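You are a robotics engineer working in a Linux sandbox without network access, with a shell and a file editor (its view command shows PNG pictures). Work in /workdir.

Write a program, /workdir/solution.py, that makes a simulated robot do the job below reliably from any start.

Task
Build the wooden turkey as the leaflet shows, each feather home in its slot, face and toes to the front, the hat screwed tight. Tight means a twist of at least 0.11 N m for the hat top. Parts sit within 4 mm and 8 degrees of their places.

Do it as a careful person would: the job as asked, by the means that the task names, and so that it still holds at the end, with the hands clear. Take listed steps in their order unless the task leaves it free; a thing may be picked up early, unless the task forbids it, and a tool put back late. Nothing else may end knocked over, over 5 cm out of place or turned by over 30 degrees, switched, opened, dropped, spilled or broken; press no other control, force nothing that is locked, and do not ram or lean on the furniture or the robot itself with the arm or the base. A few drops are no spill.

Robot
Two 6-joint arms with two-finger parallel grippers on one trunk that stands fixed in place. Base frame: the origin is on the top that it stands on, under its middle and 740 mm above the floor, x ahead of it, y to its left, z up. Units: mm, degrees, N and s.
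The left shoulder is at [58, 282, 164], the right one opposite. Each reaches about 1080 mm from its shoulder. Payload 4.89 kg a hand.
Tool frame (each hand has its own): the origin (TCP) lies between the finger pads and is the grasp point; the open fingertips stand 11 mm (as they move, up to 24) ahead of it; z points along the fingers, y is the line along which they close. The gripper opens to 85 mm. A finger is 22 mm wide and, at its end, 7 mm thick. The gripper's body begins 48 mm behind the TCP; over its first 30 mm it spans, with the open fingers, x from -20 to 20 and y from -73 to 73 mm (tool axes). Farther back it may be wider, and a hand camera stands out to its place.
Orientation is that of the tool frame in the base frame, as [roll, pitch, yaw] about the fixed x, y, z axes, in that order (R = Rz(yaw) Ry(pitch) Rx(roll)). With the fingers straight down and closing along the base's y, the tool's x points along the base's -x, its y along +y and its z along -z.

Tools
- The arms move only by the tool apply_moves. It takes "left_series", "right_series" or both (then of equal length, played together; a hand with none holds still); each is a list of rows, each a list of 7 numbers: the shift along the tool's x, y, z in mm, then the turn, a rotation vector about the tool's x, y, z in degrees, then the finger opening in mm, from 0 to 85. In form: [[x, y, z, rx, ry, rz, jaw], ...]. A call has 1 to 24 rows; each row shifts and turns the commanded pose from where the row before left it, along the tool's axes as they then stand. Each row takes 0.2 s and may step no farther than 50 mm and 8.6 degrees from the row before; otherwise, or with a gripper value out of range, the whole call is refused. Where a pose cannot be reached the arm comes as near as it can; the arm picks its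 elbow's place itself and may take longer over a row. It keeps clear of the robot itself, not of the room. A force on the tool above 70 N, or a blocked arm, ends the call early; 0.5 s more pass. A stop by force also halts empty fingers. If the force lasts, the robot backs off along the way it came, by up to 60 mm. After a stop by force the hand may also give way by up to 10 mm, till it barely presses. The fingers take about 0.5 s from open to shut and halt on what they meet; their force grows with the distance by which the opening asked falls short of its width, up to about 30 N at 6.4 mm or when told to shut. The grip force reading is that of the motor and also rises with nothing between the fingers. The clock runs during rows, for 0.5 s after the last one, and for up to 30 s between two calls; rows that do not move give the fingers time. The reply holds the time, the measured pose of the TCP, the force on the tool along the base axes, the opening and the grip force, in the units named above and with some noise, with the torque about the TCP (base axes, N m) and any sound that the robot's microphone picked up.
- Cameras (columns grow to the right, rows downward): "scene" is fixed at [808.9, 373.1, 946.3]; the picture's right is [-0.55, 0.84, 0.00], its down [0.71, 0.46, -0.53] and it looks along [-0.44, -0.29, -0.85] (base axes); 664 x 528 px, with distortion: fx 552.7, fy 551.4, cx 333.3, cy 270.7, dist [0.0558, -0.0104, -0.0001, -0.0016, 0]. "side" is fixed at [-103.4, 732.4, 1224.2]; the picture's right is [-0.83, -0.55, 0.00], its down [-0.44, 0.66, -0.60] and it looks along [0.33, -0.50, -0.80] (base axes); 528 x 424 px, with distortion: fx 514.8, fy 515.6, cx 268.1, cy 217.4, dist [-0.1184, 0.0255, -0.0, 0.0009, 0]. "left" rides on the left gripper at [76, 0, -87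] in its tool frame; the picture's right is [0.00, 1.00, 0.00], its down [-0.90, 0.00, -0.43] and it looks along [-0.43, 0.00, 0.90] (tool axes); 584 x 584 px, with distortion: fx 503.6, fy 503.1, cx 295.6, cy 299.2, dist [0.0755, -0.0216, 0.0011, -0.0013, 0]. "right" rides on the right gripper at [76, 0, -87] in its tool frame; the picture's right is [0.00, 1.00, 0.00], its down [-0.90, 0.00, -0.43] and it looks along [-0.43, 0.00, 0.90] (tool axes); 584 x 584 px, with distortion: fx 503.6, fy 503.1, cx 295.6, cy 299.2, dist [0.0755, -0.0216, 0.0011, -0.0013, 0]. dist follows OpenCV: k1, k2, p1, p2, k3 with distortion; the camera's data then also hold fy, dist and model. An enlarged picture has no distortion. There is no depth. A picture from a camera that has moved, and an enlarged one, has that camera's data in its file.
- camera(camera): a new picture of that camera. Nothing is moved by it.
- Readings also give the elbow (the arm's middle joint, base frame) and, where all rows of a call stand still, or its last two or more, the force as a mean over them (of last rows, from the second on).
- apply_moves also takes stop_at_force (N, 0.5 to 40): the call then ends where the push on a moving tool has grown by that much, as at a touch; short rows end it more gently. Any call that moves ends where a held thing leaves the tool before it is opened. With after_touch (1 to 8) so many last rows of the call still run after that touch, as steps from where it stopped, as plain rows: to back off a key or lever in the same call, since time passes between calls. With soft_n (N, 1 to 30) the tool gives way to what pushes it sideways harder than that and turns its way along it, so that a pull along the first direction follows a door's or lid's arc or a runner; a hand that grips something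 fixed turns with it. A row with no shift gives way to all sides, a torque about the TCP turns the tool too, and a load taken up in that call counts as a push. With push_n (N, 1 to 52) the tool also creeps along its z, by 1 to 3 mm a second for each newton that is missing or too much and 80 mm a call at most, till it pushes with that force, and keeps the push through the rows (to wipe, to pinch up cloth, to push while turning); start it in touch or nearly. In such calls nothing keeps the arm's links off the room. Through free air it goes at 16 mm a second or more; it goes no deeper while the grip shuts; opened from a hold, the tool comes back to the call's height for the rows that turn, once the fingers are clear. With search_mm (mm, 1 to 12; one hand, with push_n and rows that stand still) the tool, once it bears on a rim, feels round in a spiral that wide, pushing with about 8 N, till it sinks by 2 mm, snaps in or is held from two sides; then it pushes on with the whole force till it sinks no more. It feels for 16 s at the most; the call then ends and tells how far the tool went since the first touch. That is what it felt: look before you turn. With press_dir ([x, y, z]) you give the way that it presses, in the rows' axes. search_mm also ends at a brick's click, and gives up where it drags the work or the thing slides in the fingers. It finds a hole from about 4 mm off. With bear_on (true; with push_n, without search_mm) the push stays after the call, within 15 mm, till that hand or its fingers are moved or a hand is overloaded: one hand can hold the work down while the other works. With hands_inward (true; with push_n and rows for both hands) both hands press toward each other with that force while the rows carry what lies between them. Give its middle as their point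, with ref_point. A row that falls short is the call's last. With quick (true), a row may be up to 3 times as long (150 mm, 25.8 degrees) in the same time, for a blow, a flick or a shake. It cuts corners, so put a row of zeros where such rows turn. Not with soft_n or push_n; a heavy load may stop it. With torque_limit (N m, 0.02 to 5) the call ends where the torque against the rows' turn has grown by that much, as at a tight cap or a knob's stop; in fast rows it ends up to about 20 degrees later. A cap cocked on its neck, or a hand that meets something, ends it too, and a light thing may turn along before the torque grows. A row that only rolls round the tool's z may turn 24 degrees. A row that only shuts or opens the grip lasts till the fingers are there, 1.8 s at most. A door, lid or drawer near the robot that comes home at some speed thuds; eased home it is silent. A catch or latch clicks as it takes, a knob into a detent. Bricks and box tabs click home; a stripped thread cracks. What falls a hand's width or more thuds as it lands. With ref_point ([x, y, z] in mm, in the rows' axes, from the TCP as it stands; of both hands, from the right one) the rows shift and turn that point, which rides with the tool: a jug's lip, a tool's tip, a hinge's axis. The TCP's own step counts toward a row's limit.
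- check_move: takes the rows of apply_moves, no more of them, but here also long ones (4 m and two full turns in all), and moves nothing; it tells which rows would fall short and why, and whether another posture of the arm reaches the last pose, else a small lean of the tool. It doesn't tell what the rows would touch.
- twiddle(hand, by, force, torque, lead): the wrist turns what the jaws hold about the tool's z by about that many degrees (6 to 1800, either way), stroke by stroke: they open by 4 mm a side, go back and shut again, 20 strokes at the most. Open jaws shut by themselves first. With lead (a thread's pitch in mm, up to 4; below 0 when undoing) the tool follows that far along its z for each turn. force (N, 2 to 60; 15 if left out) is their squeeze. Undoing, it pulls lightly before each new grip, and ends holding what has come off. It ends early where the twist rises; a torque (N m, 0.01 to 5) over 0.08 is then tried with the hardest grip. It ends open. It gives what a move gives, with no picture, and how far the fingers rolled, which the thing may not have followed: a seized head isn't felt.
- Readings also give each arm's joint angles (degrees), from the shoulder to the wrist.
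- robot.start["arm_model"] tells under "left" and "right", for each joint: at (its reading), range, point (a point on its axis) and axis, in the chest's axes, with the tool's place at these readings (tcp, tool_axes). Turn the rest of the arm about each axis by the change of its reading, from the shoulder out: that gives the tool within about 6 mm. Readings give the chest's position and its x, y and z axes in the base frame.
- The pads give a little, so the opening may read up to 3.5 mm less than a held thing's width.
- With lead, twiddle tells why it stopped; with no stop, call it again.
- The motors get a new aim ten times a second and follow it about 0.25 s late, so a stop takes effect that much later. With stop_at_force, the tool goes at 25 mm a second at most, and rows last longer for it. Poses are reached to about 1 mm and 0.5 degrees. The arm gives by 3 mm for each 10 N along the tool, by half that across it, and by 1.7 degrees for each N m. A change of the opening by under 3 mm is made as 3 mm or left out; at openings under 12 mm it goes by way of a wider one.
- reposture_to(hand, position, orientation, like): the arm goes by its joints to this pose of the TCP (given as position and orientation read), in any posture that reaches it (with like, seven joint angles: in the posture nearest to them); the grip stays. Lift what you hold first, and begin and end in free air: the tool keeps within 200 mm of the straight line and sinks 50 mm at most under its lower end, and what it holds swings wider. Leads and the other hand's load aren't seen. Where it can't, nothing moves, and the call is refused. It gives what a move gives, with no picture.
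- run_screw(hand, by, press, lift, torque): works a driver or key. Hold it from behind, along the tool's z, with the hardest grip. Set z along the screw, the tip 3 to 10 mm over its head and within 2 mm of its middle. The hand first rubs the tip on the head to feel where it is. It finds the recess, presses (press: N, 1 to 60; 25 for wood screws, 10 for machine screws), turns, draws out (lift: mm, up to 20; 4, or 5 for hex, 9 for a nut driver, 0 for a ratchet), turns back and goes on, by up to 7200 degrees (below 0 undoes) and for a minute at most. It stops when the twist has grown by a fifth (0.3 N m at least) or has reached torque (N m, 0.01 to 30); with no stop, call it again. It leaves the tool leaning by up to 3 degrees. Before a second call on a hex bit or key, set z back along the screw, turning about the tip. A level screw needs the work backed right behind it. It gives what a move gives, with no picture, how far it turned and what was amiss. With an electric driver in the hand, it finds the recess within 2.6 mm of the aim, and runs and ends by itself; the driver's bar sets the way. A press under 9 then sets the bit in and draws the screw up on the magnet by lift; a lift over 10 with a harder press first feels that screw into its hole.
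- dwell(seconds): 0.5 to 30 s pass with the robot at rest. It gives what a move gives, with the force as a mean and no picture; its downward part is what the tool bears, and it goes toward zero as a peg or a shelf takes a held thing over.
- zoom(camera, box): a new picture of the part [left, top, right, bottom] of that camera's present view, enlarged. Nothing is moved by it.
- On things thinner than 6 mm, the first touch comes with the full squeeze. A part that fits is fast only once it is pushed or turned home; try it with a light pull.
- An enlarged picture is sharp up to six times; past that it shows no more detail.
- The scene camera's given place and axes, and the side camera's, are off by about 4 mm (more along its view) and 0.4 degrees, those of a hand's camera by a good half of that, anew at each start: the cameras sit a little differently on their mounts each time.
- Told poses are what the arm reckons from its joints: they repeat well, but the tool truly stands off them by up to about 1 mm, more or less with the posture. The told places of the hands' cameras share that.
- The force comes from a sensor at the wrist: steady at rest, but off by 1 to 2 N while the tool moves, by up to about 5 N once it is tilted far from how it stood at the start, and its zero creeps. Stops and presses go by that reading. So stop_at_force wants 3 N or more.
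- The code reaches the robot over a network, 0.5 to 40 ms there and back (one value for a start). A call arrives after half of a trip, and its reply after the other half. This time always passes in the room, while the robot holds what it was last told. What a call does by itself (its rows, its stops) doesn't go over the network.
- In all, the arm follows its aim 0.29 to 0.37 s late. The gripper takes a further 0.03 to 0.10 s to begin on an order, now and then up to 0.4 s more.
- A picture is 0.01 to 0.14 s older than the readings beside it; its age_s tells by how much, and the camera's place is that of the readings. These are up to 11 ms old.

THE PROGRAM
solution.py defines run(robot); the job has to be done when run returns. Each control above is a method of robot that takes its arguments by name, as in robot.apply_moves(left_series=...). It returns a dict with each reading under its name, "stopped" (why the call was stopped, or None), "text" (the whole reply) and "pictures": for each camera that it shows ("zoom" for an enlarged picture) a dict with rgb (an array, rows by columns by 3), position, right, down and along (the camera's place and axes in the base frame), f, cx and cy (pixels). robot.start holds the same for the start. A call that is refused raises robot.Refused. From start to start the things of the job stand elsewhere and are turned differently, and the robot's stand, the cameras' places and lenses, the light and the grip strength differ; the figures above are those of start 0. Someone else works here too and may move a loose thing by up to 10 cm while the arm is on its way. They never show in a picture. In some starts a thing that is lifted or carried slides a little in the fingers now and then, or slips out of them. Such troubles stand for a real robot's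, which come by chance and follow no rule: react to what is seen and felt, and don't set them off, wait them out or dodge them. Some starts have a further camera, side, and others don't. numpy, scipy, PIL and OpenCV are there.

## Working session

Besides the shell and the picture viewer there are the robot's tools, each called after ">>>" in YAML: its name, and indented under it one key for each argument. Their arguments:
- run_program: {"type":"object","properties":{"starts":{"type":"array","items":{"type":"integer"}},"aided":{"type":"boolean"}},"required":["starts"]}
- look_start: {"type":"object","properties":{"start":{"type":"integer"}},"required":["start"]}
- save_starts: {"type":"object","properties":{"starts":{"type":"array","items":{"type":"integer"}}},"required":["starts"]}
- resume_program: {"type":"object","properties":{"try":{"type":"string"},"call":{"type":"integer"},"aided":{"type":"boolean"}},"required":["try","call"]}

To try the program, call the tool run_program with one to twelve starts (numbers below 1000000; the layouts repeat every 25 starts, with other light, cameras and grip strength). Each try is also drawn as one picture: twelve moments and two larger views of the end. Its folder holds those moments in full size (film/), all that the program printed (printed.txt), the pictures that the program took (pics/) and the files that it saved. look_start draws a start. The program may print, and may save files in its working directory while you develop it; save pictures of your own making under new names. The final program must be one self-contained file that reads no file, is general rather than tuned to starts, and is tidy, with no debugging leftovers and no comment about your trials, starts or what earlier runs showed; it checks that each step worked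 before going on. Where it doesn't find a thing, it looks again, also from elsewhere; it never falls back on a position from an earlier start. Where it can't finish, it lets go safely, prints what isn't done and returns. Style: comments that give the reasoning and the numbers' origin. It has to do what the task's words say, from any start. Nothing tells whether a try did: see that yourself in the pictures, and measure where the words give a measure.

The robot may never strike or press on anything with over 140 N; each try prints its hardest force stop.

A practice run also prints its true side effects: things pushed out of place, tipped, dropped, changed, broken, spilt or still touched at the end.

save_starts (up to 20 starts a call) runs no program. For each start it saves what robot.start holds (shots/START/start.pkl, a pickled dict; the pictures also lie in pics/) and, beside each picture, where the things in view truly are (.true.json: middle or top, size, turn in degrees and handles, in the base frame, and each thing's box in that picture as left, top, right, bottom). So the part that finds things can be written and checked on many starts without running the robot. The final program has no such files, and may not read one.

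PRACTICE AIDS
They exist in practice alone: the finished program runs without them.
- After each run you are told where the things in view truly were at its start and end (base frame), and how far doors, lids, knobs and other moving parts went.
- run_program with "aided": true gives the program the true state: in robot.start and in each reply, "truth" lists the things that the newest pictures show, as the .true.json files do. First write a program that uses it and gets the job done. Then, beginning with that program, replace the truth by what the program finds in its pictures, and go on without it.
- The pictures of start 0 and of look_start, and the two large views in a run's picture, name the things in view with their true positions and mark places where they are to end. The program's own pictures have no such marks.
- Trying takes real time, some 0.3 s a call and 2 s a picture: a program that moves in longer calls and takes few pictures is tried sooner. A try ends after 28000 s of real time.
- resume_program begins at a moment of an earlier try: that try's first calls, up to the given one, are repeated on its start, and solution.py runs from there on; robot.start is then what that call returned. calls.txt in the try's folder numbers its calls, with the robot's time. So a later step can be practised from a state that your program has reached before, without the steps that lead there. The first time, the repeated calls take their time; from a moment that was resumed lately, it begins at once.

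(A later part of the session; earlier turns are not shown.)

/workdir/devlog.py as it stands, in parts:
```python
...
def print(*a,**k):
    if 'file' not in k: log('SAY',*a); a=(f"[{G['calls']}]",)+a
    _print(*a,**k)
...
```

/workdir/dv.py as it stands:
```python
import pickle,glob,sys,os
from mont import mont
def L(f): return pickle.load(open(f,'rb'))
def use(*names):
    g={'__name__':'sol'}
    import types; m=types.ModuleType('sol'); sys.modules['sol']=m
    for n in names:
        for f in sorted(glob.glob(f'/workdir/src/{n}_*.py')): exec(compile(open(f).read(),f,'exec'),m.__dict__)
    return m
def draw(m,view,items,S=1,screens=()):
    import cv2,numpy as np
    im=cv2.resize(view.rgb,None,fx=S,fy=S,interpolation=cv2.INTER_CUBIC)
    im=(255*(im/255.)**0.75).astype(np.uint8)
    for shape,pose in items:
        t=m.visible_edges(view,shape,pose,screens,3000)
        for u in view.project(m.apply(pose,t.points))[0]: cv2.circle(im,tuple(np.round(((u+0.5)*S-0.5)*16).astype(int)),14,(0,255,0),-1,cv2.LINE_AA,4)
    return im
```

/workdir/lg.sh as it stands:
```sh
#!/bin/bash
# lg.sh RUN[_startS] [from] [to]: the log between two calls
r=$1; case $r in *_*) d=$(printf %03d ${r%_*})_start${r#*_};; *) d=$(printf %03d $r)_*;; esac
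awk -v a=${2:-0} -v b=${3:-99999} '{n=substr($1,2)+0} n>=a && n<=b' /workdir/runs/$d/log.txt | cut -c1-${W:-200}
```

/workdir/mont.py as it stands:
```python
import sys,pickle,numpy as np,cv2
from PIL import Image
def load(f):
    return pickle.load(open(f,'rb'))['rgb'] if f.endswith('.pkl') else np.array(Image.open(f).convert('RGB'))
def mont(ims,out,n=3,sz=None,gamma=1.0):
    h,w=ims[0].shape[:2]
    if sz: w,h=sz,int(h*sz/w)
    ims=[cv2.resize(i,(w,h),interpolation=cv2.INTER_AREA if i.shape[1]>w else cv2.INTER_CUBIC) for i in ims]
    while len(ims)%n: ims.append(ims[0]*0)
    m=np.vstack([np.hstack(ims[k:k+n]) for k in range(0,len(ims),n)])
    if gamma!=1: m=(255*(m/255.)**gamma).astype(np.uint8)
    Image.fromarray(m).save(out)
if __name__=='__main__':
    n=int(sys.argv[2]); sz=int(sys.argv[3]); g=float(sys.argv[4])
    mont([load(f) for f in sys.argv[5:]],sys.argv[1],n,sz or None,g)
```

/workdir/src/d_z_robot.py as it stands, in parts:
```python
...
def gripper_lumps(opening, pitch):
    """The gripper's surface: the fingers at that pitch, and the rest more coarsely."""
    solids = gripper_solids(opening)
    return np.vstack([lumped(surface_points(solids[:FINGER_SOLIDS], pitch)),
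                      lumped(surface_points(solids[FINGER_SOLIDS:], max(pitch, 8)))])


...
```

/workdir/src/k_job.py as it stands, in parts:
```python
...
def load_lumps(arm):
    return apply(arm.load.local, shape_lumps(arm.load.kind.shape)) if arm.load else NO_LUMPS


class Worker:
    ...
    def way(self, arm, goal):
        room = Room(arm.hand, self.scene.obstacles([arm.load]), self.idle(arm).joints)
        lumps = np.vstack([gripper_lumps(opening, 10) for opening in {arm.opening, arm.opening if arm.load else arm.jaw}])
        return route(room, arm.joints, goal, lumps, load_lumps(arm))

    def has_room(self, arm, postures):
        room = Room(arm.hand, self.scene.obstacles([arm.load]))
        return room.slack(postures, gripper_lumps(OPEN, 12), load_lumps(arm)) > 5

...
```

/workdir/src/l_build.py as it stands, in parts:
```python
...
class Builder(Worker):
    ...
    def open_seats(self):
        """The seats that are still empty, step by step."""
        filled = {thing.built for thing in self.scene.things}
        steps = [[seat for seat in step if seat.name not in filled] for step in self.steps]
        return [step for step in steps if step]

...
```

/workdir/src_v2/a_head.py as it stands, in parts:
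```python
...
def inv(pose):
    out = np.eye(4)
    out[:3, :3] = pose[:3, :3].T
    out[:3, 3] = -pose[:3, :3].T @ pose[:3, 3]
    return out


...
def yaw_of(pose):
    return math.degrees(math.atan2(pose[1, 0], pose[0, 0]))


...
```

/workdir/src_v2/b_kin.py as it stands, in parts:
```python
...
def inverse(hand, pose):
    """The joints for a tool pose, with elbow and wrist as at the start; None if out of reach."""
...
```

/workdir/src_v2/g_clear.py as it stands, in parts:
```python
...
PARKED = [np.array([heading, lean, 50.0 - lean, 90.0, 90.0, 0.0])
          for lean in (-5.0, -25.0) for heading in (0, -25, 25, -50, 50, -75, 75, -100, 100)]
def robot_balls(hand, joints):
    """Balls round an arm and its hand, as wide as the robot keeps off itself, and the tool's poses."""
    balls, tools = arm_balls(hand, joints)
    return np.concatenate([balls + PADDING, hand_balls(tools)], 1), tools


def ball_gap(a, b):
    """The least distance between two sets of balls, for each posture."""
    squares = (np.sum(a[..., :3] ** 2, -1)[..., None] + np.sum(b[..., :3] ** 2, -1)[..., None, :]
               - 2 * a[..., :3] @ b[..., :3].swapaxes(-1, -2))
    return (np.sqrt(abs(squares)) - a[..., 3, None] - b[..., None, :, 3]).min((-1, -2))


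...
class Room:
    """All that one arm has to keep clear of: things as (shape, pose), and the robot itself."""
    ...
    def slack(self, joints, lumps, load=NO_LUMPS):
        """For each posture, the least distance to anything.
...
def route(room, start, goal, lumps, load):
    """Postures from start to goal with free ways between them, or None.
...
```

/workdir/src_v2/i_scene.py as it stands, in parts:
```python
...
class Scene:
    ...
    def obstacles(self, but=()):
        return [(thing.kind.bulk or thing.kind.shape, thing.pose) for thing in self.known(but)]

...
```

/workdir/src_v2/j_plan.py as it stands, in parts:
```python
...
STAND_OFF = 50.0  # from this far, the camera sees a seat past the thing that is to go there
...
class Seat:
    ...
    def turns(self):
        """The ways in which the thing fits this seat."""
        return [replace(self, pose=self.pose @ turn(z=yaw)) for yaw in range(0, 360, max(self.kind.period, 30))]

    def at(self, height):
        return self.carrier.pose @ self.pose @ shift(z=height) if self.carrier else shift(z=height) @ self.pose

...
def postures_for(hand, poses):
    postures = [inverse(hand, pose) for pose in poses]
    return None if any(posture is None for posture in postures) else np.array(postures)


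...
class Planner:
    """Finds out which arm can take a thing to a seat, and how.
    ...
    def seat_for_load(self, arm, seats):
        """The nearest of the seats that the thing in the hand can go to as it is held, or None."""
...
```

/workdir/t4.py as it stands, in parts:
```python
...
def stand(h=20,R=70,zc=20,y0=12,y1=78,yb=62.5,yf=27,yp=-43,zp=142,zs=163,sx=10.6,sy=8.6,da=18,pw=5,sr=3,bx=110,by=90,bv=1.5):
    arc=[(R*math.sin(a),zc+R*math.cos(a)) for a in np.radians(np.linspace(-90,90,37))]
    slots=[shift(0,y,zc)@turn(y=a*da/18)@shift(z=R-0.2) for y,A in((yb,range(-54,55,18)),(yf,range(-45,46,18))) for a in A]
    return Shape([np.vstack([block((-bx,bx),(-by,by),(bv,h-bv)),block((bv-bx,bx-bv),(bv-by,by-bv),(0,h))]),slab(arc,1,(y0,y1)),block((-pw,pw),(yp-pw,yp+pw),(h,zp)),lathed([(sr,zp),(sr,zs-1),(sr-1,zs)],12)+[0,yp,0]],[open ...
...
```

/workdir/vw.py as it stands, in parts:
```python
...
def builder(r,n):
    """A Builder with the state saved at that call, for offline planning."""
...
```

```bash
cd /workdir && cat src/l_build.py devlog.py vw.py
```

```text
# ---------------------------------------------------------------- building

HOME = 3.0  # a part that is felt to stop farther out of its seat than this has not gone in
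SEEN_HOME = 5.0  # the same for the eye, which tells heights less well from above
TIGHT = 0.16  # N m; the 0.11 that is asked, and a margin for the torque reading's noise of 0.02
LEAD = 1.0  # the stud's thread is M6
SHOWING = shift(440, 110, 470) @ DOWN  # where the left hand holds a thing up to the right one's camera
PATIENCE = 14  # so many tries are spent on one part


class Builder(Worker):

    def __init__(self, robot):
        super().__init__(robot)
        self.steps = turkey(self.scene.stand)
        self.sought = set()  # what has been looked for since the last part went in
        self.inspected = False

    def open_seats(self):
        """The seats that are still empty, step by step."""
        filled = {thing.built for thing in self.scene.things}
        steps = [[seat for seat in step if seat.name not in filled] for step in self.steps]
        return [step for step in steps if step]

    # Looking at the work

    def check_site(self, arm, thing):
        """Looks at a thing that is about to be touched, and at what stands round it."""
        views, before = [self.rig.look(arm)], thing.pose
        if not self.scene.follow(thing.base, views):
            thing.base.missing = True
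            raise Setback(f"the {thing.base.kind.name} is not where it was")
        if max(gap(before, thing.pose)) > 12:
            raise Setback(f"the {thing.base.kind.name} has been moved")
        for stray in self.scene.strays(views[0], [thing.base, *self.sought]):
            stray.missing = True
            raise Setback(f"the {stray.kind.name} is not where it was")
        return views

    def show(self, arm):
        """Lets the other hand look from the side at how a thing has slid and turned between the pads."""
        thing, viewer = arm.load, self.idle(arm)
        flip = np.eye(4) if arm.hand == "left" else MIRROR
        self.travel(arm, flip @ SHOWING @ flip)
        self.travel(viewer, flip @ aimed_at(apply(SHOWING, [0, 0, 40]), 300, 90, 70) @ flip)
        fingers = Shape(gripper_solids(arm.opening)[:4])
        nearby = np.vstack([thing.corners, apply(arm.pose, block((-30, 30), (0,), (-25, 45)))])
        views = [self.rig.look(viewer, nearby, masked=False)]
        # With the fingers measured in the same picture, the errors of the two arms cancel.
        tool = fit_pose(fingers, arm.pose, views, [1.5, 0.1, 1.5, 0.1, 0.3, 0.1], [(thing.kind.shape, thing.pose)]).pose
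        shape, screens = thing.kind.shape, [(fingers, tool)]
        starts = [tool @ thing.local] + [
            slide_onto_edges(shape, tool @ thing.local, views, screens, 15, tool @ turn(x=90), range(low, low + 30, 3))
            for low in (-45, -15, 15)]
        fit = best_of(fit_pose(shape, start, views, [4, 0.05, 4, 0.1, 6, 0.1], screens, frame=tool) for start in starts)
        if fit.match > 0.3:
            thing.local = inv(tool) @ fit.pose
        arm.unsure = False

    def sight(self, arm, seat):
        """Measures the held thing and its seat in the same pictures, so that the camera's errors cancel."""
        thing, carrier = arm.load, seat.carrier
        views = self.check_site(arm, carrier) if carrier else [self.rig.look(arm)]
        mouth = apply(seat.at(seat.entry), thing.kind.shape.middle * [1, 1, 0] + block((-25, 25), (-25, 25), (0,)))
        views.append(self.rig.look(arm, np.vstack([thing.corners, mouth])))
        # One camera tells badly how far off a thing is and how it leans, so these are taken from the grip.
        doubt = [0.6, 0.5, 0.05, 0.6, 0.1, 0.7] if thing.kind in FEATHERS else [2, 0.5, 0.01, 0.05, 0.05, 3]
        fit = fit_pose(thing.kind.shape, thing.pose, views, doubt, self.scene.screens([thing]), 3.0, 0.2, arm.pose)
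        if arm.tries == 1 and (fit.match < 0.35 or gap(fit.pose, thing.pose)[0] > 3.5):
            arm.unsure = True
            raise Setback(f"the {thing.kind.name} has shifted in the fingers")
        thing.put(fit.pose, arm)
        if carrier:
            fit = fit_pose(carrier.kind.shape, carrier.pose, views, [3, 3, 0.3, 0.1, 0.1, 1.5],
                           self.scene.screens([carrier]), 2.5, 0.2)
            carrier.put(fit.pose)

    def confirm(self, thing, seat, views):
        """Tells whether the views show a thing in a seat, and notes whether it is home."""
        heights = np.arange(0, seat.entry + 1, 5)
        fit = self.scene.in_seat(thing, [seat.at(height) for height in heights[:4]], views)
        if fit.match < SURE:
            fit = self.scene.in_seat(thing, [seat.at(height) for height in heights], views)
        if fit.match > FOUND:
            height = seat.height_of(fit.pose)
            thing.put(seat.at(0 if height < SEEN_HOME else height), seat.carrier)
            thing.built = seat.name if height < SEEN_HOME and (thing.built or not seat.screwed) else None
        return fit.match > FOUND

    def look_for(self, thing):
        """Looks for a thing where it was, then round about there, then all over the table."""
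        self.sought.add(thing)
        scene, shape = self.scene, thing.kind.shape
        if thing.base.local is not None:
            views = self.look_down_on(thing.middle, shape.radius + NUDGE / 2)
            if thing.carrier:
                seat = Seat(thing.kind, thing.carrier, thing.local)
                seat = next((seat for step in self.steps for seat in step if seat.kind is thing.kind
                             and gap(seat.at(0), thing.pose)[0] < 5), seat)
                if scene.follow(thing.base, views[:1]) and self.confirm(thing, seat, views):
                    return
            elif scene.follow(thing, views):
                return
            thing.built = None
            if self.find(thing, views, thing.middle[:2] + [[-2 * NUDGE], [2 * NUDGE]], thing.kind.rests):
                return
        views = [view for arm in self.arms for view in self.survey(arm)]
        if self.find(thing, views, TABLE, thing.kind.rests) and thing in scene.racks:
            scene.sort_feathers(thing, views)

    # Taking and putting

    def back_out(self, arm):
        """Notes what the fingers have lost, and leaves a tight place by the way the hand came in."""
        if arm.load and arm.width < arm.load_width - 3:
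            thing, arm.load = arm.load, None
            thing.put(on_table(*thing.middle[:2]) @ thing.kind.rests[-1])
            thing.missing = True
        if arm.way_out:
            out, clear = arm.way_out
            self.rig.glide(arm, shift(*out * max((clear - arm.pose)[:3, 3] @ out, 0)) @ arm.pose)
            arm.way_out = None

    def reach(self, plan):
        """Brings the open fingers round a thing, looking from above and again from close by."""
        arm, thing, grip, rig = plan.arm, plan.thing, plan.grip, self.rig
        arm.jaw, way, kind = plan.opening, way_to_grip(thing, grip), thing.kind
        self.travel(arm, way[-1], way[:1])
        arm.way_out = thing.out, way[-1]
        views = self.check_site(arm, thing)
        if thing.carrier in self.scene.racks:
            self.scene.sort_feathers(thing.carrier, views)
            thing.missing = self.scene.in_seat(thing, [thing.pose], views).match < GONE
            if thing.missing or thing.kind is not kind:
                raise Setback(f"the {kind.name} is not in that hole")
        tips = apply(thing.pose @ grip.tool, np.vstack(pad_solids(plan.opening))) @ thing.out
        height = min((thing.corners @ thing.out).max() - tips.min() + 10, HOVER)
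        rig.glide(arm, shift(*height * thing.out) @ thing.pose @ grip.tool)
        self.check_site(arm, thing)
        if rig.feel(arm, thing.pose @ grip.tool) > 3:
            thing.missing = True
            raise Setback(f"the fingers met something on their way to the {kind.name}")

    def pick(self, plan):
        arm, thing = plan.arm, plan.thing
        self.reach(plan)
        self.rig.set_jaw(arm, 0)
        if abs(arm.width - plan.grip.width) > 4:
            self.rig.set_jaw(arm, plan.opening)
            thing.missing = True
            raise Setback(f"the fingers missed the {thing.kind.name}")
        arm.load, arm.load_width, arm.tries, arm.unsure = thing, arm.width, 0, False
        thing.carrier, thing.local = arm, inv(plan.grip.tool)
        self.back_out(arm)

    def sink(self, arm, seat, height):
        """Lowers the held thing into its seat, down to that height if it can. Returns where it ended."""
        def push(force):
            left = seat.height_of(arm.load.pose) - height
            if left > 1:  # a thing that can be taken all the way is pushed till it bears
                self.rig.feel(arm, shift(*-(left + (0 if height else 2)) * seat.out) @ arm.pose, force)
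            return seat.height_of(arm.load.pose)

        out = push(TOUCH)
        # A feather would turn in the fingers rather than slide over the rim.
        for rim in seat.rims if seat.name and seat.kind not in FEATHERS else ():
            # The hat's thread begins 3.5 mm inside it; there it stops till it is turned.
            if rim - (1.7 if seat.screwed else 3.5) < out < rim + 3.5:
                self.rig.find_hole(arm, seat.out)
                out = push(TOUCH)
        return push(PUSH) if out < seat.rims[-1] - 3.5 and not seat.screwed else out

    def insert(self, arm, seat):
        thing, rig = arm.load, self.rig
        arm.tries += 1

        def tool_at(height):
            return seat.at(height) @ inv(thing.local)

        sweep = [tool_at(0) @ turn(z=roll) for roll in (-70, 70) if seat.screwed]
        self.travel(arm, tool_at(seat.entry + STAND_OFF), [tool_at(seat.spare), *sweep])
        arm.way_out = seat.out, tool_at(seat.entry + STAND_OFF)
        for height in (12, 9):
            self.sight(arm, seat)
            release = Planner(self.scene, [arm]).release_height(arm.hand, thing, inv(thing.local), arm.load_width, seat, 0)
            if release is None or postures_at(arm.hand, seat, inv(thing.local)) is None:
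                raise Setback(f"there is no room to put in the {thing.kind.name} as it is held")
            rig.glide(arm, tool_at(seat.entry + height))
        out = self.sink(arm, seat, release[0])
        if out > (seat.entry - 1.7 if seat.screwed else seat.spare + HOME) or arm.width < arm.load_width - 3:
            arm.unsure = True
            raise Setback(f"the {thing.kind.name} did not go in")
        arm.load = None
        thing.put(seat.at(0), seat.carrier)
        thing.missing = True
        if seat.screwed:
            return self.screw(arm, thing, seat)
        rig.set_jaw(arm, arm.load_width + LET_GO)
        self.back_out(arm)
        if seat.carrier:
            self.confirm(thing, seat, self.check_site(arm, thing) + [rig.look(arm, thing.corners)])

    def screw(self, arm, hat, seat):
        """Screws down the hat, round which the fingers stand, till it holds the twist."""
        hat.missing = True
        for _ in range(6):  # the thread is some 6 turns long
            self.rig.twiddle(arm, 900, TIGHT, LEAD)
            views = self.check_site(arm, hat) + [self.rig.look(arm, hat.corners)]
            if not self.confirm(hat, seat, views):
                hat.missing = True
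                raise Setback("the hat has come off the stud")
            if self.rig.holds_twist(arm, TIGHT - 0.02):
                if seat.height_of(hat.pose) < HOME:
                    hat.built = seat.name
                    return self.back_out(arm)
                self.rig.twiddle(arm, -360, TIGHT * 2, -LEAD)  # it binds too early: free it and start anew
        raise Setback("the hat does not get tight")

    # The job

    def inspect(self):
        """Looks the finished turkey over; what is not in its seat any more counts as missing."""
        scene = self.scene
        views = self.look_down_on(scene.stand.middle, 170)
        scene.follow(scene.stand, views[:1])
        for thing in scene.riders(scene.stand):
            if scene.shows_well(thing, views[0]):
                thing.missing = scene.in_seat(thing, [thing.pose], views).match < GONE
        self.inspected = True

    def advance(self, whim):
        """Does the next thing that the job calls for. Tells whether all is done."""
        scene = self.scene
        for arm in self.arms:
            self.back_out(arm)
        if not self.surveys:
            self.look_round()
        wanted = [seat.kind for step in self.open_seats()[:1] for seat in step]
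        needed = [scene.stand] + [each for thing in scene.things if thing.kind in wanted for each in (thing, thing.base)]
        for thing in scene.things:
            if thing.missing and (thing in needed or thing not in self.sought):
                self.look_for(thing)
        if scene.stand.missing:
            raise Setback("the stand is not to be seen")
        if not self.open_seats():
            done = self.inspected
            if not done:
                self.inspect()
            return done
        step, planner = self.open_seats()[0], Planner(scene, self.arms, whim)
        holder = next((arm for arm in self.arms if arm.load), None)
        if holder:
            self.put_down(holder, planner, step if holder.tries < 4 else [])
        else:
            self.fetch(planner, step)
        return False

    def put_down(self, arm, planner, seats):
        """Takes the held thing to one of the seats, or else to where it can be gripped anew."""
        thing = arm.load
        if arm.unsure:
            self.show(arm)
        choices = chain([[way for seat in seats if seat.kind is thing.kind for way in seat.turns()]],
                        *(planner.stops_for(thing, rest) for rest in thing.kind.rests))
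        seat = next(filter(None, (planner.seat_for_load(arm, choice) for choice in choices)), None)
        if seat is None:
            raise Setback(f"there is no place to put the {thing.kind.name}")
        self.insert(arm, seat)

    def fetch(self, planner, step):
        """Takes a part to one of the step's seats, if need be by way of a stop."""
        def parts(seat):
            return [thing for thing in self.scene.known()
                    if thing.kind is seat.kind and not (thing.built or thing.missing or thing.base.missing)]

        for seat in step:
            for hat in parts(seat) if seat.screwed else ():
                plan = planner.best([hat], [seat]) if hat.carrier else None
                if plan:
                    self.reach(plan)
                    return self.screw(plan.arm, hat, seat)
        plans = chain((planner.best(parts(seat), seat.turns()) for seat in step),
                      (planner.by_way_of(thing, seat.turns()) for seat in step for thing in parts(seat)))
        plan = next(filter(None, plans), None)
        if plan is None:
            raise Setback(f"there is no way yet to mount the {step[0].name}")
        self.pick(plan)
        if plan.arm.load:
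            self.insert(plan.arm, plan.seat)

    def build(self):
        """Works till the turkey is finished, or one part has used up its tries."""
        tries, fewest = 0, math.inf
        while tries < PATIENCE:
            try:
                if self.advance(whim=0.7 * tries):
                    return
            except Setback as setback:
                print(f"Trying again: {setback}.")
            left = sum(map(len, self.open_seats()))
            tries += 1
            if left < fewest:
                tries, fewest = 0, left
                self.sought.clear()

    def leave(self):
        """Sets down what is still held, and takes both hands up and away."""
        for arm in self.arms:
            with suppress(Setback):
                self.back_out(arm)
                if arm.load:
                    self.put_down(arm, Planner(self.scene, self.arms), [])
            with suppress(Setback):
                self.back_out(arm)
                self.park(arm, self.idle(arm).balls)


def run(robot):
    builder = Builder(robot)
    builder.build()
    builder.leave()
    left = [seat.name for step in builder.open_seats() for seat in step]
    print("Not done: " + ", ".join(left) + "." if left else "The turkey is built and its hat is tight.")


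# ======== dev logging
import pickle,time as _time,traceback,sys
np.set_printoptions(precision=1,suppress=True,linewidth=200)
G={'n':0,'calls':0,'t':0,'B':None,'cpu':_time.process_time(),'f':open('log.txt','w'),'base':0}
def log(*a): print(f"[{G['calls']} {G['t']:.0f}s]",*a,file=G['f'],flush=True)
_print=print
def print(*a,**k):
    if 'file' not in k: log('SAY',*a); a=(f"[{G['calls']}]",)+a
    _print(*a,**k)
_call=Rig.call
def call(self,control,**kw):
    r=_call(self,control,**kw); G['calls']+=1; G['t']=r.get('time',G['t']); G['last']=r
    if 'left_position' in r:
        ex=[l for l in r['text'].split('\n') if l.strip() and not l.startswith(('left_','right_','chest','time','head','truth')) and 'joints allow' not in l]
        ex=[l.replace('the force on the tool changed by as much as was asked','TOUCH').replace('; the commanded pose is now the measured one','')[:300] for l in ex]
        if ex and control not in('camera','zoom') and not(len(ex)==1 and 'TOUCH' in ex[0]): log('  !',control,' | '.join(ex))
    if r.get('truth'): G['truth']=r['truth']
    return r
Rig.call=call
def state(B):
    T=B.scene.things
    ref=lambda c: None if c is None else c.hand if isinstance(c,Arm) else T.index(c)
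    return dict(things=[(t.kind.name,t.local,ref(t.carrier),t.built,t.missing) for t in T],region=B.scene.region,surveys=B.surveys,
      votes={T.index(k):v for k,v in B.scene.votes.items()},
      arms={a.hand:dict(pose=a.pose,joints=a.joints,width=a.width,jaw=a.jaw,lens=a.lens,mount=a.mount,white=a.white,load=ref(a.load),load_width=a.load_width,tries=a.tries,unsure=a.unsure,way_out=a.way_out) for a in B.arms})
def restore(B,s):
    T=B.scene.things; K={t.kind.name:t.kind for t in T}
    ref=lambda c: None if c is None else B.rig.arms[c] if isinstance(c,str) else T[c]
    for t,(n,l,c,b,m) in zip(T,s['things']): t.kind,t.local,t.carrier,t.built,t.missing=K[n],l,ref(c),b,m
    B.scene.region,B.surveys=s['region'],s['surveys']; B.scene.votes={T[k]:v for k,v in s['votes'].items()}
    for a in B.arms:
        a.__dict__.update({k:v for k,v in s['arms'][a.hand].items() if k not in('pose','joints','width','aim','camera')}); a.load=ref(a.load)
        if 'whites' in s: a.white=s['whites'][a.hand]
_look=Rig.look
def look(self,arm,points=None,masked=True):
    v=_look(self,arm,points,masked); v.n=G['calls']; B=G['B']
    d=dict(rgb=cv2.imencode('.jpg',v.rgb,[1,96])[1],f=v.f,centre=v.centre,pose=v.pose,white=v.white,depth=cv2.imencode('.png',np.clip(v.depth,0,65535).astype(np.uint16))[1],hand=arm.hand,tool=arm.pose,width=arm.width,zoom=points is not None,
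           things=[(t.kind.name,t.pose,'arm' if isinstance(t.carrier,Arm) else t.carrier and t.carrier.kind.name,t.built) for t in B.scene.known()],truth=G.get('truth'),state=state(B))
    pickle.dump(d,open(f'view{v.n:04d}.pkl','wb')); return v
Rig.look=look
def wrap(cls,name,show):
    f=getattr(cls,name)
    def g(self,*a,**k):
        pre=show(self,a,None,True)
        r=f(self,*a,**k); s=show(self,a,r,pre)
        if s: log(s)
        return r
    setattr(cls,name,g)
def P3(T): return f"({T[0,3]:.0f},{T[1,3]:.0f},{T[2,3]:.0f};{yaw_of(T):.0f}"+(f" up{T[2,2]:.2f})" if T[2,2]<.99 else ")")
wrap(Scene,'search',lambda s,a,r,p: None if p is True else f" search {a[0].kind.name} {r.match:.2f} {P3(r.pose) if r.pose is not None else ''} views {len(a[1])}")
_scored=Scene.scored
def scored(self,thing,fit,views):
    r=_scored(self,thing,fit,views); G['score']=f'{fit.match:.2f} n{fit.count:.0f} s{r.match:.2f}'; return r
Scene.scored=scored
_fit_pose=fit_pose
def fit_pose(shape,pose,views,doubt,screens=(),reach=4.0,finest=0.25,frame=None):
    r=_fit_pose(shape,pose,views,doubt,screens,reach,finest,frame)
    c=sys._getframe(1); c=c.f_back if c.f_code.co_name=='<genexpr>' else c
    if c.f_code.co_name in('sight','show') and (frame is not None or c.f_code.co_name=='show' or gap(pose,r.pose)[0]>1.5):
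        F=pose if frame is None else frame
        log(f"  {c.f_code.co_name} {'thing' if frame is not None else 'other'} {r.match:.2f} n{r.count:.0f}",step_between(F,r.pose@inv(pose)@F),f'tip {gap(pose,r.pose)[0]:.1f}')
    return r
wrap(Scene,'follow',lambda s,a,r,p: a[0].pose if p is True else f"  follow {a[0].kind.name} {r} {G['score']} {step_between(p,a[0].pose)[[0,1,5]]}")
wrap(Scene,'in_seat',lambda s,a,r,p: None if p is True else f"  in seat {a[0].kind.name} {r.match:.2f} n{r.count:.0f} {step_between(a[1][0],r.pose)}")
wrap(Builder,'show',lambda s,a,r,p: a[0].load.local if p is True else f"  SHOWN {step_between(np.eye(4),a[0].load.local@inv(p))}")
wrap(Builder,'sink',lambda s,a,r,p: None if p is True else f"  sink {a[1].name} to {a[2]:.0f}: {r:.1f}")
wrap(Builder,'look_for',lambda s,a,r,p: log('LOOK FOR',a[0].kind.name) if p is True else f"  looked: missing {a[0].missing} {P3(a[0].pose) if a[0].base.local is not None else ''}")
wrap(Rig,'feel',lambda s,a,r,p: None if p is True else f"  feel short {r:.1f} F {a[0].force}")
wrap(Rig,'holds_twist',lambda s,a,r,p: None if p is True else f"  holds twist {r}")
wrap(Rig,'set_jaw',lambda s,a,r,p: a[0].twist if p is True else f"  jaw {a[1]:.0f} -> {a[0].width} twist before {p:.2f}")
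wrap(Worker,'way',lambda s,a,r,p: _time.process_time() if p is True else (f"  way {a[0].hand} {None if r is None else len(r)} {_time.process_time()-p:.1f}s" if r is None or len(r)>3 else None))
_reach=Builder.reach
def reach(self,plan):
    log('PICK',plan.thing.kind.name,plan.arm.hand,P3(plan.thing.pose),f"for {plan.seat.name} grip cost {plan.grip.cost:.1f} w {plan.grip.width} open {plan.opening} cpu {_time.process_time()-G['cpu']:.0f}"); return _reach(self,plan)
Builder.reach=reach
_advance=Builder.advance
def advance(self,whim):
    pickle.dump(state(self),open(f"state{G['calls']:04d}.pkl",'wb')); return _advance(self,whim)
Builder.advance=advance
_init=Builder.__init__
def init(self,robot):
    _init(self,robot); G['B']=self
    if 'RESUME' in globals():
        restore(self,pickle.loads(RESUME[1])); G['calls']=RESUME[0]
Builder.__init__=init
wrap(Rig,'calibrate',lambda s,a,r,p: None if p is True else f" lens {a[0].hand} {step_between(np.eye(4),a[0].lens)}")
from dv import *
m=use(*'abcdefghijkl'); globals().update({k:v for k,v in vars(m).items() if not k.startswith('__')})
np.set_printoptions(precision=2,suppress=True,linewidth=160)
KINDS={k.name:k for k in (STAND,LONG_RACK,SHORT_RACK,LEAFLET,COLOUR_CARD,FEET,BODY,WINGS,COLLAR,HEAD,BRIM,HAT,*FEATHERS)}
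def RUN(r):
    a,_,b=str(r).partition('_'); return glob.glob(f'/workdir/runs/{int(a):03d}_'+(f'start{b}' if b else '*'))[0]
def LV(r,n):
    d=L(f'{RUN(r)}/view{int(n):04d}.pkl'); P=d['pose']
    v=View(cv2.imdecode(d['rgb'],1),d['f'],d['centre'],P)
    v.white=d['white']; dp=cv2.imdecode(d['depth'],-1).astype(np.float32); dp[dp>60000]=np.inf; v.depth=dp; v.d=d; v.n=int(n)
    v.things=[(KINDS[n],p,c,b) for n,p,c,b in d['things']]; return v
def nums(r): return sorted(int(f[-8:-4]) for f in glob.glob(RUN(r)+'/view*.pkl'))
def overlay(v,S=1,on=True):
    it=[(k.shape,p) for k,p,c,b in v.things]
    im=draw(m,v,it if on else [],S,it); im=np.ascontiguousarray(im); cv2.putText(im,str(v.n),(4,22),0,0.7,(255,0,0),2); return im
class FakeRobot:
    class Refused(Exception): pass
def builder(r,n):
    """A Builder with the state saved at that call, for offline planning."""
    s=L(f'{RUN(r)}/state{int(n):04d}.pkl'); rb=FakeRobot(); st={'pictures':{}}
    for h in HANDS:
        a=s['arms'][h]; P=a.get('pose',a.get('aim')); q=a.get('joints'); q=inverse(h,P) if q is None else q
        C=P@(a['mount'] if 'mount' in a else a['camera'][0])
        st.update({h+'_position':P[:3,3],h+'_orientation':Rotation.from_matrix(P[:3,:3]).as_euler('xyz',degrees=True),h+'_joint angles':np.insert(q,2,0),h+'_grip_width':a.get('width',a['load_width'] if a['load'] is not None else a['jaw']),h+'_contact_force':[0,0,0],h+'_torque':[0,0,0]})
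        st['pictures'][h]=dict(rgb=np.zeros((584,584,3)),f=503.6,cx=292,cy=292,position=C[:3,3],right=C[:3,0],down=C[:3,1],along=C[:3,2])
    rb.start=st; B=Builder(rb); T=B.scene.things; K={t.kind.name:t.kind for t in T}
    ref=lambda c: None if c is None else B.rig.arms[c] if isinstance(c,str) else T[c]
    for t,x in zip(T,s['things']): t.kind,t.local,t.carrier,t.built,t.missing=K[x[0]],x[1],ref(x[2]),x[3],x[4]
    B.scene.region,B.surveys=s['region'],s['surveys']
    for a in B.arms:
        a.__dict__.update({k:v for k,v in s['arms'][a.hand].items() if k in('jaw','lens','load','load_width','tries','unsure','way_out')}); a.load=ref(a.load)
    return B
if __name__=='__main__':
    r=sys.argv[1]; ims=[overlay(LV(r,n.rstrip('-')),1,not n.endswith('-')) for n in sys.argv[2:]]
    n=len(ims); mont(ims,'v/a.png',n if n<4 else 3 if n<7 else 4,None if n<4 else 480 if n<7 else 380,1.0)
```

```bash
cd /workdir && ./lg.sh 22_5 40 110; cat dv.py | head -60
```

```text
[40 71s]  search stand 0.09 (159,147,-1;-120) views 1
[40 71s]   follow stand True 0.61 n290 s0.36 [0.3 0.1 0.1]
[41 71s]   sight thing 0.44 n17 [ 0.   0.3  0.  -0.2  0.   0.1] tip 0.5
[41 71s]   sight other 0.60 n311 [-0.1  0.  -1.   0.  -0.1 -0.1] tip 1.0
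[43 74s]   feel short 24.0 F [-0.3  0.1 -0.5]
[43 74s]   sink long red feather in slot 1 to 0: 21.8
[43 74s] SAY Trying again: the long red feather did not go in.
[47 82s]   show other 0.32 n132 [ 1.   0.   0.4  0.   0.  -0. ] tip 1.1
[47 82s]   SHOWN [-2.1  0.   4.   0.   1.9  0. ]
[49 86s]   follow stand True 0.68 n290 s0.53 [ 0.6 -1.2 -0.4]
[50 86s]   sight thing 0.75 n22 [ 0.5 -0.3  0.   0.2  0.  -0.1] tip 0.8
[50 86s]   sight other 0.62 n337 [ 0.2  0.1 -1.8  0.2 -0.  -0. ] tip 1.8
[52 87s]   follow stand True 0.65 n286 s0.50 [-0.4 -0.3  0.1]
[53 87s]   sight thing 0.73 n23 [ 0.  -0.   0.   0.   0.  -0.1] tip 0.1
[53 87s]   sight other 0.63 n320 [-0.2 -0.1 -2.3  0.  -0.1  0. ] tip 2.3
[55 90s]   feel short 0.5 F [-0.6 -1.5  1.8]
[55 90s]   sink long red feather in slot 7 to 0: -2.0
[56 92s]   jaw 14 -> 14.0 twist before -0.00
[58 93s]   follow stand True 0.67 n299 s0.52 [ 0.9  0.6 -0.1]
[59 93s]   in seat long red feather 0.63 n119 [ 0.1 -0.3 -2.9  0.2  1.2  0.3]
[59 93s] PICK long red feather right (357,367,7;-104) for long red feather in slot 1 grip cost 1.0 w 8 open 28 cpu 24
[61 98s]  search long rack 0.33 (313,321,-1;-104) views 1
[61 98s]   follow long rack True 0.75 n62 s0.41 [0.  0.5 0.2]
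[61 98s]   in seat long red feather 0.68 n84 [-0.3 -0.4 -4.2  0.  -1.6 -0.3]
[63 100s]   follow long rack True 0.75 n74 s0.46 [-0.2 -0.3 -0.1]
[64 102s]   feel short 0.7 F [ 0.4 -0.8  1.6]
[65 103s]   jaw 0 -> 8.0 twist before -0.02
[66 105s]   way right None 0.5s
[66 105s]   way right None 0.5s
[66 105s]   way right None 1.0s
[66 105s]   way right None 1.1s
[66 105s]   way right None 1.1s
[66 105s]   way right None 1.3s
[66 105s]   way right None 1.3s
[66 105s]   way right None 1.5s
[66 105s]   way right None 1.8s
[66 105s]   way right None 2.2s
[66 105s]   way right None 0.8s
[66 105s]   way right None 2.1s
[66 105s]   way right None 2.1s
[66 105s]   way right None 0.5s
[66 105s]   way right None 0.7s
[66 105s]   way right None 0.5s
[66 105s]   way right None 0.5s
[66 105s] SAY Trying again: the right arm finds no free way.
[66 105s]   way right None 0.5s
[66 105s]   way right None 0.5s
[66 105s]   way right None 0.9s
[66 105s]   way right None 1.2s
[66 105s]   way right None 1.1s
[66 105s]   way right None 1.3s
[66 105s]   way right None 1.3s
[66 105s]   way right None 1.5s
[66 105s]   way right None 1.8s
[66 105s]   way right None 2.1s
[66 105s]   way right None 0.8s
[66 105s]   way right None 2.1s
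[66 105s]   way right None 2.2s
[66 105s]   way right None 0.5s
[66 105s]   way right None 0.8s
[66 105s]   way right None 0.5s
[66 105s]   way right None 0.5s
[66 105s] SAY Trying again: the right arm finds no free way.
[66 105s]   way right None 0.5s
[66 105s]   way right None 0.5s
[66 105s]   way right None 1.0s
[66 105s]   way right None 1.1s
[66 105s]   way right None 1.1s
[66 105s]   way right None 1.4s
[66 105s]   way right None 1.4s
[66 105s]   way right None 1.5s
[66 105s]   way right None 1.9s
[66 105s]   way right None 2.1s
[66 105s]   way right None 0.7s
[66 105s]   way right None 2.1s
[66 105s]   way right None 2.2s
[66 105s]   way right None 0.5s
[66 105s]   way right None 0.7s
[66 105s]   way right None 0.5s
[66 105s]   way right None 0.5s
[66 105s] SAY Trying again: the right arm finds no free way.
[66 105s]   way right None 0.5s
[66 105s]   way right None 0.5s
[66 105s]   way right None 1.0s
[66 105s]   way right None 1.1s
[66 105s]   way right None 1.2s
[66 105s]   way right None 1.4s
[66 105s]   way right None 1.4s
[66 105s]   way right None 1.5s
[66 105s]   way right None 1.9s
[66 105s]   way right None 2.2s
[66 105s]   way right None 0.8s
[66 105s]   way right None 2.2s
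[66 105s]   way right None 2.3s
[66 105s]   way right None 0.5s
[66 105s]   way right None 0.8s
[66 105s]   way right None 0.5s
[66 105s]   way right None 0.5s
[66 105s] SAY Trying again: the right arm finds no free way.
[66 105s]   way right 4 0.0s
[68 138s]   follow long rack True 0.83 n204 s0.67 [-0.4 -0.4 -0.1]
[69 138s]   sight thing 0.65 n234 [-0.6  0.2  0.   0.2  0.  -0.1] tip 0.6
[69 138s]   sight other 0.82 n420 [-0.   0.  -0.8 -0.1 -0.1  0. ] tip 0.8
[71 140s]   follow long rack True 0.83 n228 s0.68 [-0.2 -0.   0. ]
[72 140s]   sight thing 0.72 n231 [-0.3 -0.   0.   0.2  0.   0.1] tip 0.3
[72 140s]   sight other 0.81 n443 [-0.  -0.  -0.9  0.  -0.1  0. ] tip 0.9
[74 143s]   feel short 3.3 F [-0.2  0.   1.8]
[75 144s]   feel short 3.4 F [ 0.5 -1.2  7.8]
[75 144s]   sink None to 0: 1.4
[76 145s]   jaw 14 -> 14.0 twist before -0.00
[78 147s]   follow long rack True 0.80 n200 s0.66 [ 0.6  0.2 -0. ]
[79 147s]   in seat long red feather 0.68 n227 [ 0.2  0.2 -0.5  0.2  2.  -0.5]
[79 147s] PICK long red feather left (261,247,7;-104) for long red feather in slot 1 grip cost 2.3 w 8 open 28 cpu 105
[82 157s]   follow long rack True 0.56 n200 s0.46 [-5.5 -0.8 -0.3]
[82 157s]   in seat long red feather 0.31 n60 [-0.  -0.  -2.   0.1 -0.2 -1.1]
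[84 159s]   follow long rack True 0.52 n200 s0.42 [-0.6 -0.4  0.2]
[85 161s]   feel short 0.8 F [ 1.2 -0.1  1.3]
[86 162s]   jaw 0 -> 8.0 twist before -0.01
[89 166s]  search stand 0.07 (134,95,0;-22) views 1
[89 166s]   follow stand True 0.61 n258 s0.27 [-2.3 -1.1  0.2]
[90 166s]   sight thing 0.10 n16 [ 0.4  0.   0.   0.   0.  -0. ] tip 0.4
[90 166s] SAY Trying again: the long red feather has shifted in the fingers.
[94 175s]   show other 0.47 n133 [ 1.1  0.   0.7  0.  -0.   0. ] tip 1.3
[94 175s]   SHOWN [-10.8   0.   -9.1  -0.    4.5  -0. ]
[96 179s]  search long rack 0.43 (306,296,3;76) views 1
[96 179s]   follow long rack True 0.35 n157 s0.28 [0.8 0.3 0.3]
[97 179s]   sight thing 0.44 n39 [-0.1 -1.3 -0.  -0.3 -0.   0.7] tip 1.9
[97 179s]   sight other 0.47 n174 [-0.7 -0.3  0.2 -0.   0.  -0.1] tip 0.8
[99 181s]  search long rack 0.45 (312,323,4;-104) views 1
[99 181s]   follow long rack True 0.46 n165 s0.36 [ 0.5 -0.1  0.1]
[100 181s]   sight thing 0.55 n47 [ 0.1 -0.7 -0.   0.1  0.  -1.1] tip 0.9
[100 181s]   sight other 0.45 n164 [-0.8 -0.1  0.1 -0.   0.   0. ] tip 0.8
[102 185s]   feel short 19.5 F [ 1.2 -0.1  2.9]
[102 185s]   sink None to 0: 18.0
[102 185s] SAY Trying again: the long red feather did not go in.
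[106 192s]   show other 0.48 n131 [0.8 0.  0.6 0.  0.  0. ] tip 1.0
[106 192s]   SHOWN [ 0.4 -0.  -0.6 -0.  -0.2 -0. ]
[108 196s]  search long rack 0.39 (306,296,3;76) views 1
[108 196s]   follow long rack True 0.34 n158 s0.26 [ 1.1  0.4 -0. ]
[109 196s]   sight thing 0.72 n61 [ 0.2 -0.3  0.  -0.2  0.  -0.2] tip 0.4
[109 196s]   sight other 0.47 n172 [-0.6 -0.4  0.2 -0.   0.  -0.1] tip 0.7
import pickle,glob,sys,os
from mont import mont
def L(f): return pickle.load(open(f,'rb'))
def use(*names):
    g={'__name__':'sol'}
    import types; m=types.ModuleType('sol'); sys.modules['sol']=m
    for n in names:
        for f in sorted(glob.glob(f'/workdir/src/{n}_*.py')): exec(compile(open(f).read(),f,'exec'),m.__dict__)
    return m
def draw(m,view,items,S=1,screens=()):
    import cv2,numpy as np
    im=cv2.resize(view.rgb,None,fx=S,fy=S,interpolation=cv2.INTER_CUBIC)
    im=(255*(im/255.)**0.75).astype(np.uint8)
    for shape,pose in items:
        t=m.visible_edges(view,shape,pose,screens,3000)
        for u in view.project(m.apply(pose,t.points))[0]: cv2.circle(im,tuple(np.round(((u+0.5)*S-0.5)*16).astype(int)),14,(0,255,0),-1,cv2.LINE_AA,4)
    return im
```

```bash
cd /workdir && ls runs/022_start5/state00* | head -20; cat > t30.py <<'E'
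from vw import *
import time
B=builder('22_5',66)
for a in B.arms: print(a.hand,a.joints,a.pose[:3,3],a.load and a.load.kind.name,a.jaw,a.width)
print(B.scene.stand.pose[:3,3],yaw_of(B.scene.stand.pose))
arm=B.arms[1]
step=B.open_seats()[0]
P=Planner(B.scene,B.arms)
seats=[w for s in step if s.kind is arm.load.kind for w in s.turns()]
seat=P.seat_for_load(arm,seats); print(seat.name)
pose=seat.at(seat.entry+STAND_OFF)@inv(arm.load.local)
g=inverse('right',pose); print(g)
room=Room('right',B.scene.obstacles([arm.load]),B.arms[0].joints)
lumps=gripper_lumps(8,10)
print(room.slack(np.array([arm.joints,g]),lumps,load_lumps(arm)))
room0=Room('right',B.scene.obstacles([arm.load]))
print(room0.slack(np.array([arm.joints,g]),lumps,load_lumps(arm)))
print(room0.slack(np.linspace(arm.joints,g,30),lumps,load_lumps(arm)))
t=time.time();print(route(room0,arm.joints,g,lumps,load_lumps(arm)),time.time()-t)
for i,p in enumerate(PARKED):
    room=Room('right',B.scene.obstacles([arm.load]),p)
    print(p,room.slack(np.array([arm.joints,g]),lumps,load_lumps(arm)), B.has_room(B.arms[0],[p]))
E
python3 t30.py
```

```text
runs/022_start5/state0000.pkl
runs/022_start5/state0043.pkl
runs/022_start5/state0059.pkl
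runs/022_start5/state0066.pkl
runs/022_start5/state0079.pkl
runs/022_start5/state0090.pkl
left [  8.55 -10.22  85.57  84.19  46.1  -77.65] [439.8  57.7 524.5] None 85 85
right [ 57.32  34.57  72.53 135.74  80.66 -16.55] [355.88 362.07 237.08] long red feather 0 8.0
[168.04  61.79   0.  ] -91.9416429087911
long red feather in slot 1
[ 67.22  45.57  48.93  71.91  98.32 -19.18]
[30.    8.39]
[30.    8.39]
[30.   30.   24.52 19.32 14.12 12.05 14.18 17.19 20.17 23.1  26.09 24.25 20.67 17.42 15.46 11.9   8.8   4.98  1.83  0.04  0.29 -0.14  2.23  5.62  9.87 15.22
 14.98 12.8  10.63  8.39]
[[ 57.32  34.57  72.53 135.74  80.66 -16.55]
 [ 60.21  29.46  58.69 113.41  85.63 -19.06]
 [ 67.22  45.57  48.93  71.91  98.32 -19.18]] 0.04921579360961914
[ 0. -5. 55. 90. 90.  0.] [30.    8.39] [ True]
[-25.  -5.  55.  90.  90.   0.] [ 30.   -37.29] [ True]
[25. -5. 55. 90. 90.  0.] [30.    8.39] [ True]
[-50.  -5.  55.  90.  90.   0.] [ 30.   -56.92] [ True]
[50. -5. 55. 90. 90.  0.] [30.    8.39] [ True]
[-75.  -5.  55.  90.  90.   0.] [ 11.54 -61.37] [ True]
[75. -5. 55. 90. 90.  0.] [30.    8.39] [ True]
[-100.   -5.   55.   90.   90.    0.] [ 30.   -44.95] [ True]
[100.  -5.  55.  90.  90.   0.] [30.    8.39] [False]
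[  0. -25.  75.  90.  90.   0.] [30.    8.39] [ True]
[-25. -25.  75.  90.  90.   0.] [ 30.   -37.29] [ True]
[ 25. -25.  75.  90.  90.   0.] [30.    8.39] [ True]
[-50. -25.  75.  90.  90.   0.] [ 30.   -56.92] [ True]
[ 50. -25.  75.  90.  90.   0.] [30.    8.39] [ True]
[-75. -25.  75.  90.  90.   0.] [ 19.05 -77.17] [ True]
[ 75. -25.  75.  90.  90.   0.] [30.    8.39] [ True]
[-100.  -25.   75.   90.   90.    0.] [ -21.56 -100.02] [ True]
[100. -25.  75.  90.  90.   0.] [30.    8.39] [ True]
```

```bash
cd /workdir && cat >> t30.py <<'E'
room=Room('right',B.scene.obstacles([arm.load]),B.arms[0].joints)
print(room.slack(np.linspace(arm.joints,g,30),lumps,load_lumps(arm)))
t=time.time();print(route(room,arm.joints,g,lumps,load_lumps(arm)),time.time()-t)
t=time.time();print(B.way(arm,g),time.time()-t)
print(arm.opening,arm.jaw)
for s in seats:
    pose=s.at(s.entry+STAND_OFF)@inv(arm.load.local); g=inverse('right',pose)
    if g is not None:
        print(s.name,g,room.slack(np.array([g]),lumps,load_lumps(arm)), B.way(arm,g))
        pp=postures_for('right',[pose,s.at(0)@inv(arm.load.local)])
        print(ball_gap(B.arms[0].balls,np.vstack(robot_balls('right',pp)[0])))
E
python3 t30.py | tail -22
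```

```text
[-50.  -5.  55.  90.  90.   0.] [ 30.   -56.92] [ True]
[50. -5. 55. 90. 90.  0.] [30.    8.39] [ True]
[-75.  -5.  55.  90.  90.   0.] [ 11.54 -61.37] [ True]
[75. -5. 55. 90. 90.  0.] [30.    8.39] [ True]
[-100.   -5.   55.   90.   90.    0.] [ 30.   -44.95] [ True]
[100.  -5.  55.  90.  90.   0.] [30.    8.39] [False]
[  0. -25.  75.  90.  90.   0.] [30.    8.39] [ True]
[-25. -25.  75.  90.  90.   0.] [ 30.   -37.29] [ True]
[ 25. -25.  75.  90.  90.   0.] [30.    8.39] [ True]
[-50. -25.  75.  90.  90.   0.] [ 30.   -56.92] [ True]
[ 50. -25.  75.  90.  90.   0.] [30.    8.39] [ True]
[-75. -25.  75.  90.  90.   0.] [ 19.05 -77.17] [ True]
[ 75. -25.  75.  90.  90.   0.] [30.    8.39] [ True]
[-100.  -25.   75.   90.   90.    0.] [ -21.56 -100.02] [ True]
[100. -25.  75.  90.  90.   0.] [30.    8.39] [ True]
[30.   30.   24.52 19.32 14.12 12.05 14.18 17.19 20.17 23.1  26.09 24.25 20.67 17.42 15.46 11.9   8.8   4.98  1.83  0.04  0.29 -0.14  2.23  5.62  9.87 15.22
 14.98 12.8  10.63  8.39]
None 0.550926923751831
None 0.6565077304840088
8 0
long red feather in slot 1 [ 67.22  45.57  48.93  71.91  98.32 -19.18] [8.39] None
45.74710963300117
```

```bash
cd /workdir && for r in 021_start0 022_start2 022_start4 022_start5 022_start6; do echo == $r; grep -n -B6 -A3 "left the tool" runs/$r/log.txt | cut -c1-220; done; grep -h "  ! " runs/02[12]*/log.txt | cut -d']' -f2 | cut -c1-120 | sed 's/[0-9.]\+/N/g' | sort | uniq -c | sort -rn | head -20
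```

```text
== 021_start0
== 022_start2
531-[588 797s]   in seat brim 0.67 n184 [ 0.5 -0.3 -0.4 -0.1  0.1 -0. ]
532-[588 797s] PICK hat right (462,-464,0;26) for hat grip cost 0.0 w 32 open 52 cpu 94
533-[591 808s]   follow hat True 0.64 n108 s0.49 [-1.5  2.4  0. ]
534-[593 810s]   follow hat True 0.57 n116 s0.46 [ 0.4 -0.4  0. ]
535-[594 812s]   feel short 0.6 F [0.2 0.1 0.1]
536-[595 813s]   jaw 0 -> 31.6 twist before 0.02
537:[596 816s]   ! apply_moves heard: thud | stopped in row 7 (right hand): the held thing left the tool
538:[596 816s] SAY Trying again: the right arm did not get through: stopped in row 7 (right hand): the held thing left the tool; the commanded pose is now the measured one.
539-[597 816s] LOOK FOR hat
540-[600 819s]  search hat 0.36 (441,-539,16;-119 up0.00) views 2
541-[600 819s]   follow hat True 0.38 n176 s0.33 [-18.2  -0.   -0. ]
== 022_start4
213-[253 389s]   follow long rack True 0.70 n218 s0.57 [ 0.5 -0.  -0. ]
214-[254 389s]   sight thing 0.49 n119 [-0.7  0.3  0.  -0.1  0.  -0.3] tip 0.9
215-[254 389s]   sight other 0.57 n277 [-0.3 -0.1  1.6  0.   0.2  0.1] tip 1.7
216-[256 392s]   feel short 19.4 F [-0.3 -0.4  0.5]
217-[256 392s]   sink None to 0: 17.7
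218-[256 392s] SAY Trying again: the long orange feather did not go in.
219:[258 396s]   ! apply_moves heard: thud | stopped in row 12 (right hand): the held thing left the tool
220:[258 396s] SAY Trying again: the right arm did not get through: stopped in row 12 (right hand): the held thing left the tool; the commanded pose is now the measured one.
221-[258 396s] LOOK FOR long orange feather
222-[261 399s]  search long orange feather 0.19 (346,-174,4;-161 up0.00) views 2
223-[261 399s]   follow long orange feather False 0.02 n265 s0.00 [0. 0. 0.]
== 022_start5
== 022_start6
272-[325 405s]   in seat short blue feather 0.69 n107 [ 0.2 -0.1 -0.2  0.1  0.8  0. ]
273-[325 405s] PICK feet right (153,21,0;-120) for feet grip cost 2.3 w 56.5 open 76 cpu 39
274-[327 409s]   follow feet True 0.79 n250 s0.66 [0.2 0.6 0. ]
275-[329 411s]   follow feet True 0.83 n257 s0.70 [ 0.1  0.1 -0.1]
276-[330 412s]   feel short 0.4 F [ 0.3  0.6 -2.2]
277-[331 414s]   jaw 0 -> 56.8 twist before 0.06
278:[332 416s]   ! apply_moves stopped in row 7 (right hand): the held thing left the tool
279:[332 416s] SAY Trying again: the right arm did not get through: stopped in row 7 (right hand): the held thing left the tool; the commanded pose is now the measured one.
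280-[333 417s] LOOK FOR feet
281-[336 419s]  search feet 0.00  views 2
282-[336 419s]   follow feet False 0.01 n470 s0.00 [0. 0. 0.]
      4    ! twiddle fingers rolled: N | strokes: N
      2    ! twiddle fingers rolled: N | strokes: N | stopped: the twist at the wrist rose to the torque asked for
      2    ! apply_moves heard: thud | stopped in row N (right hand): the held thing left the tool
      1    ! apply_moves the right tool went since the first touch: [-N, -N, N
      1    ! apply_moves the right tool went since the first touch: [-N, -N, -N
      1    ! apply_moves the left tool went since the first touch: [-N, N, N
      1    ! apply_moves the left tool went since the first touch: [-N, N, -N
      1    ! apply_moves the left tool went since the first touch: [-N, -N, N
      1    ! apply_moves stopped in row N (right hand): the held thing left the tool
```

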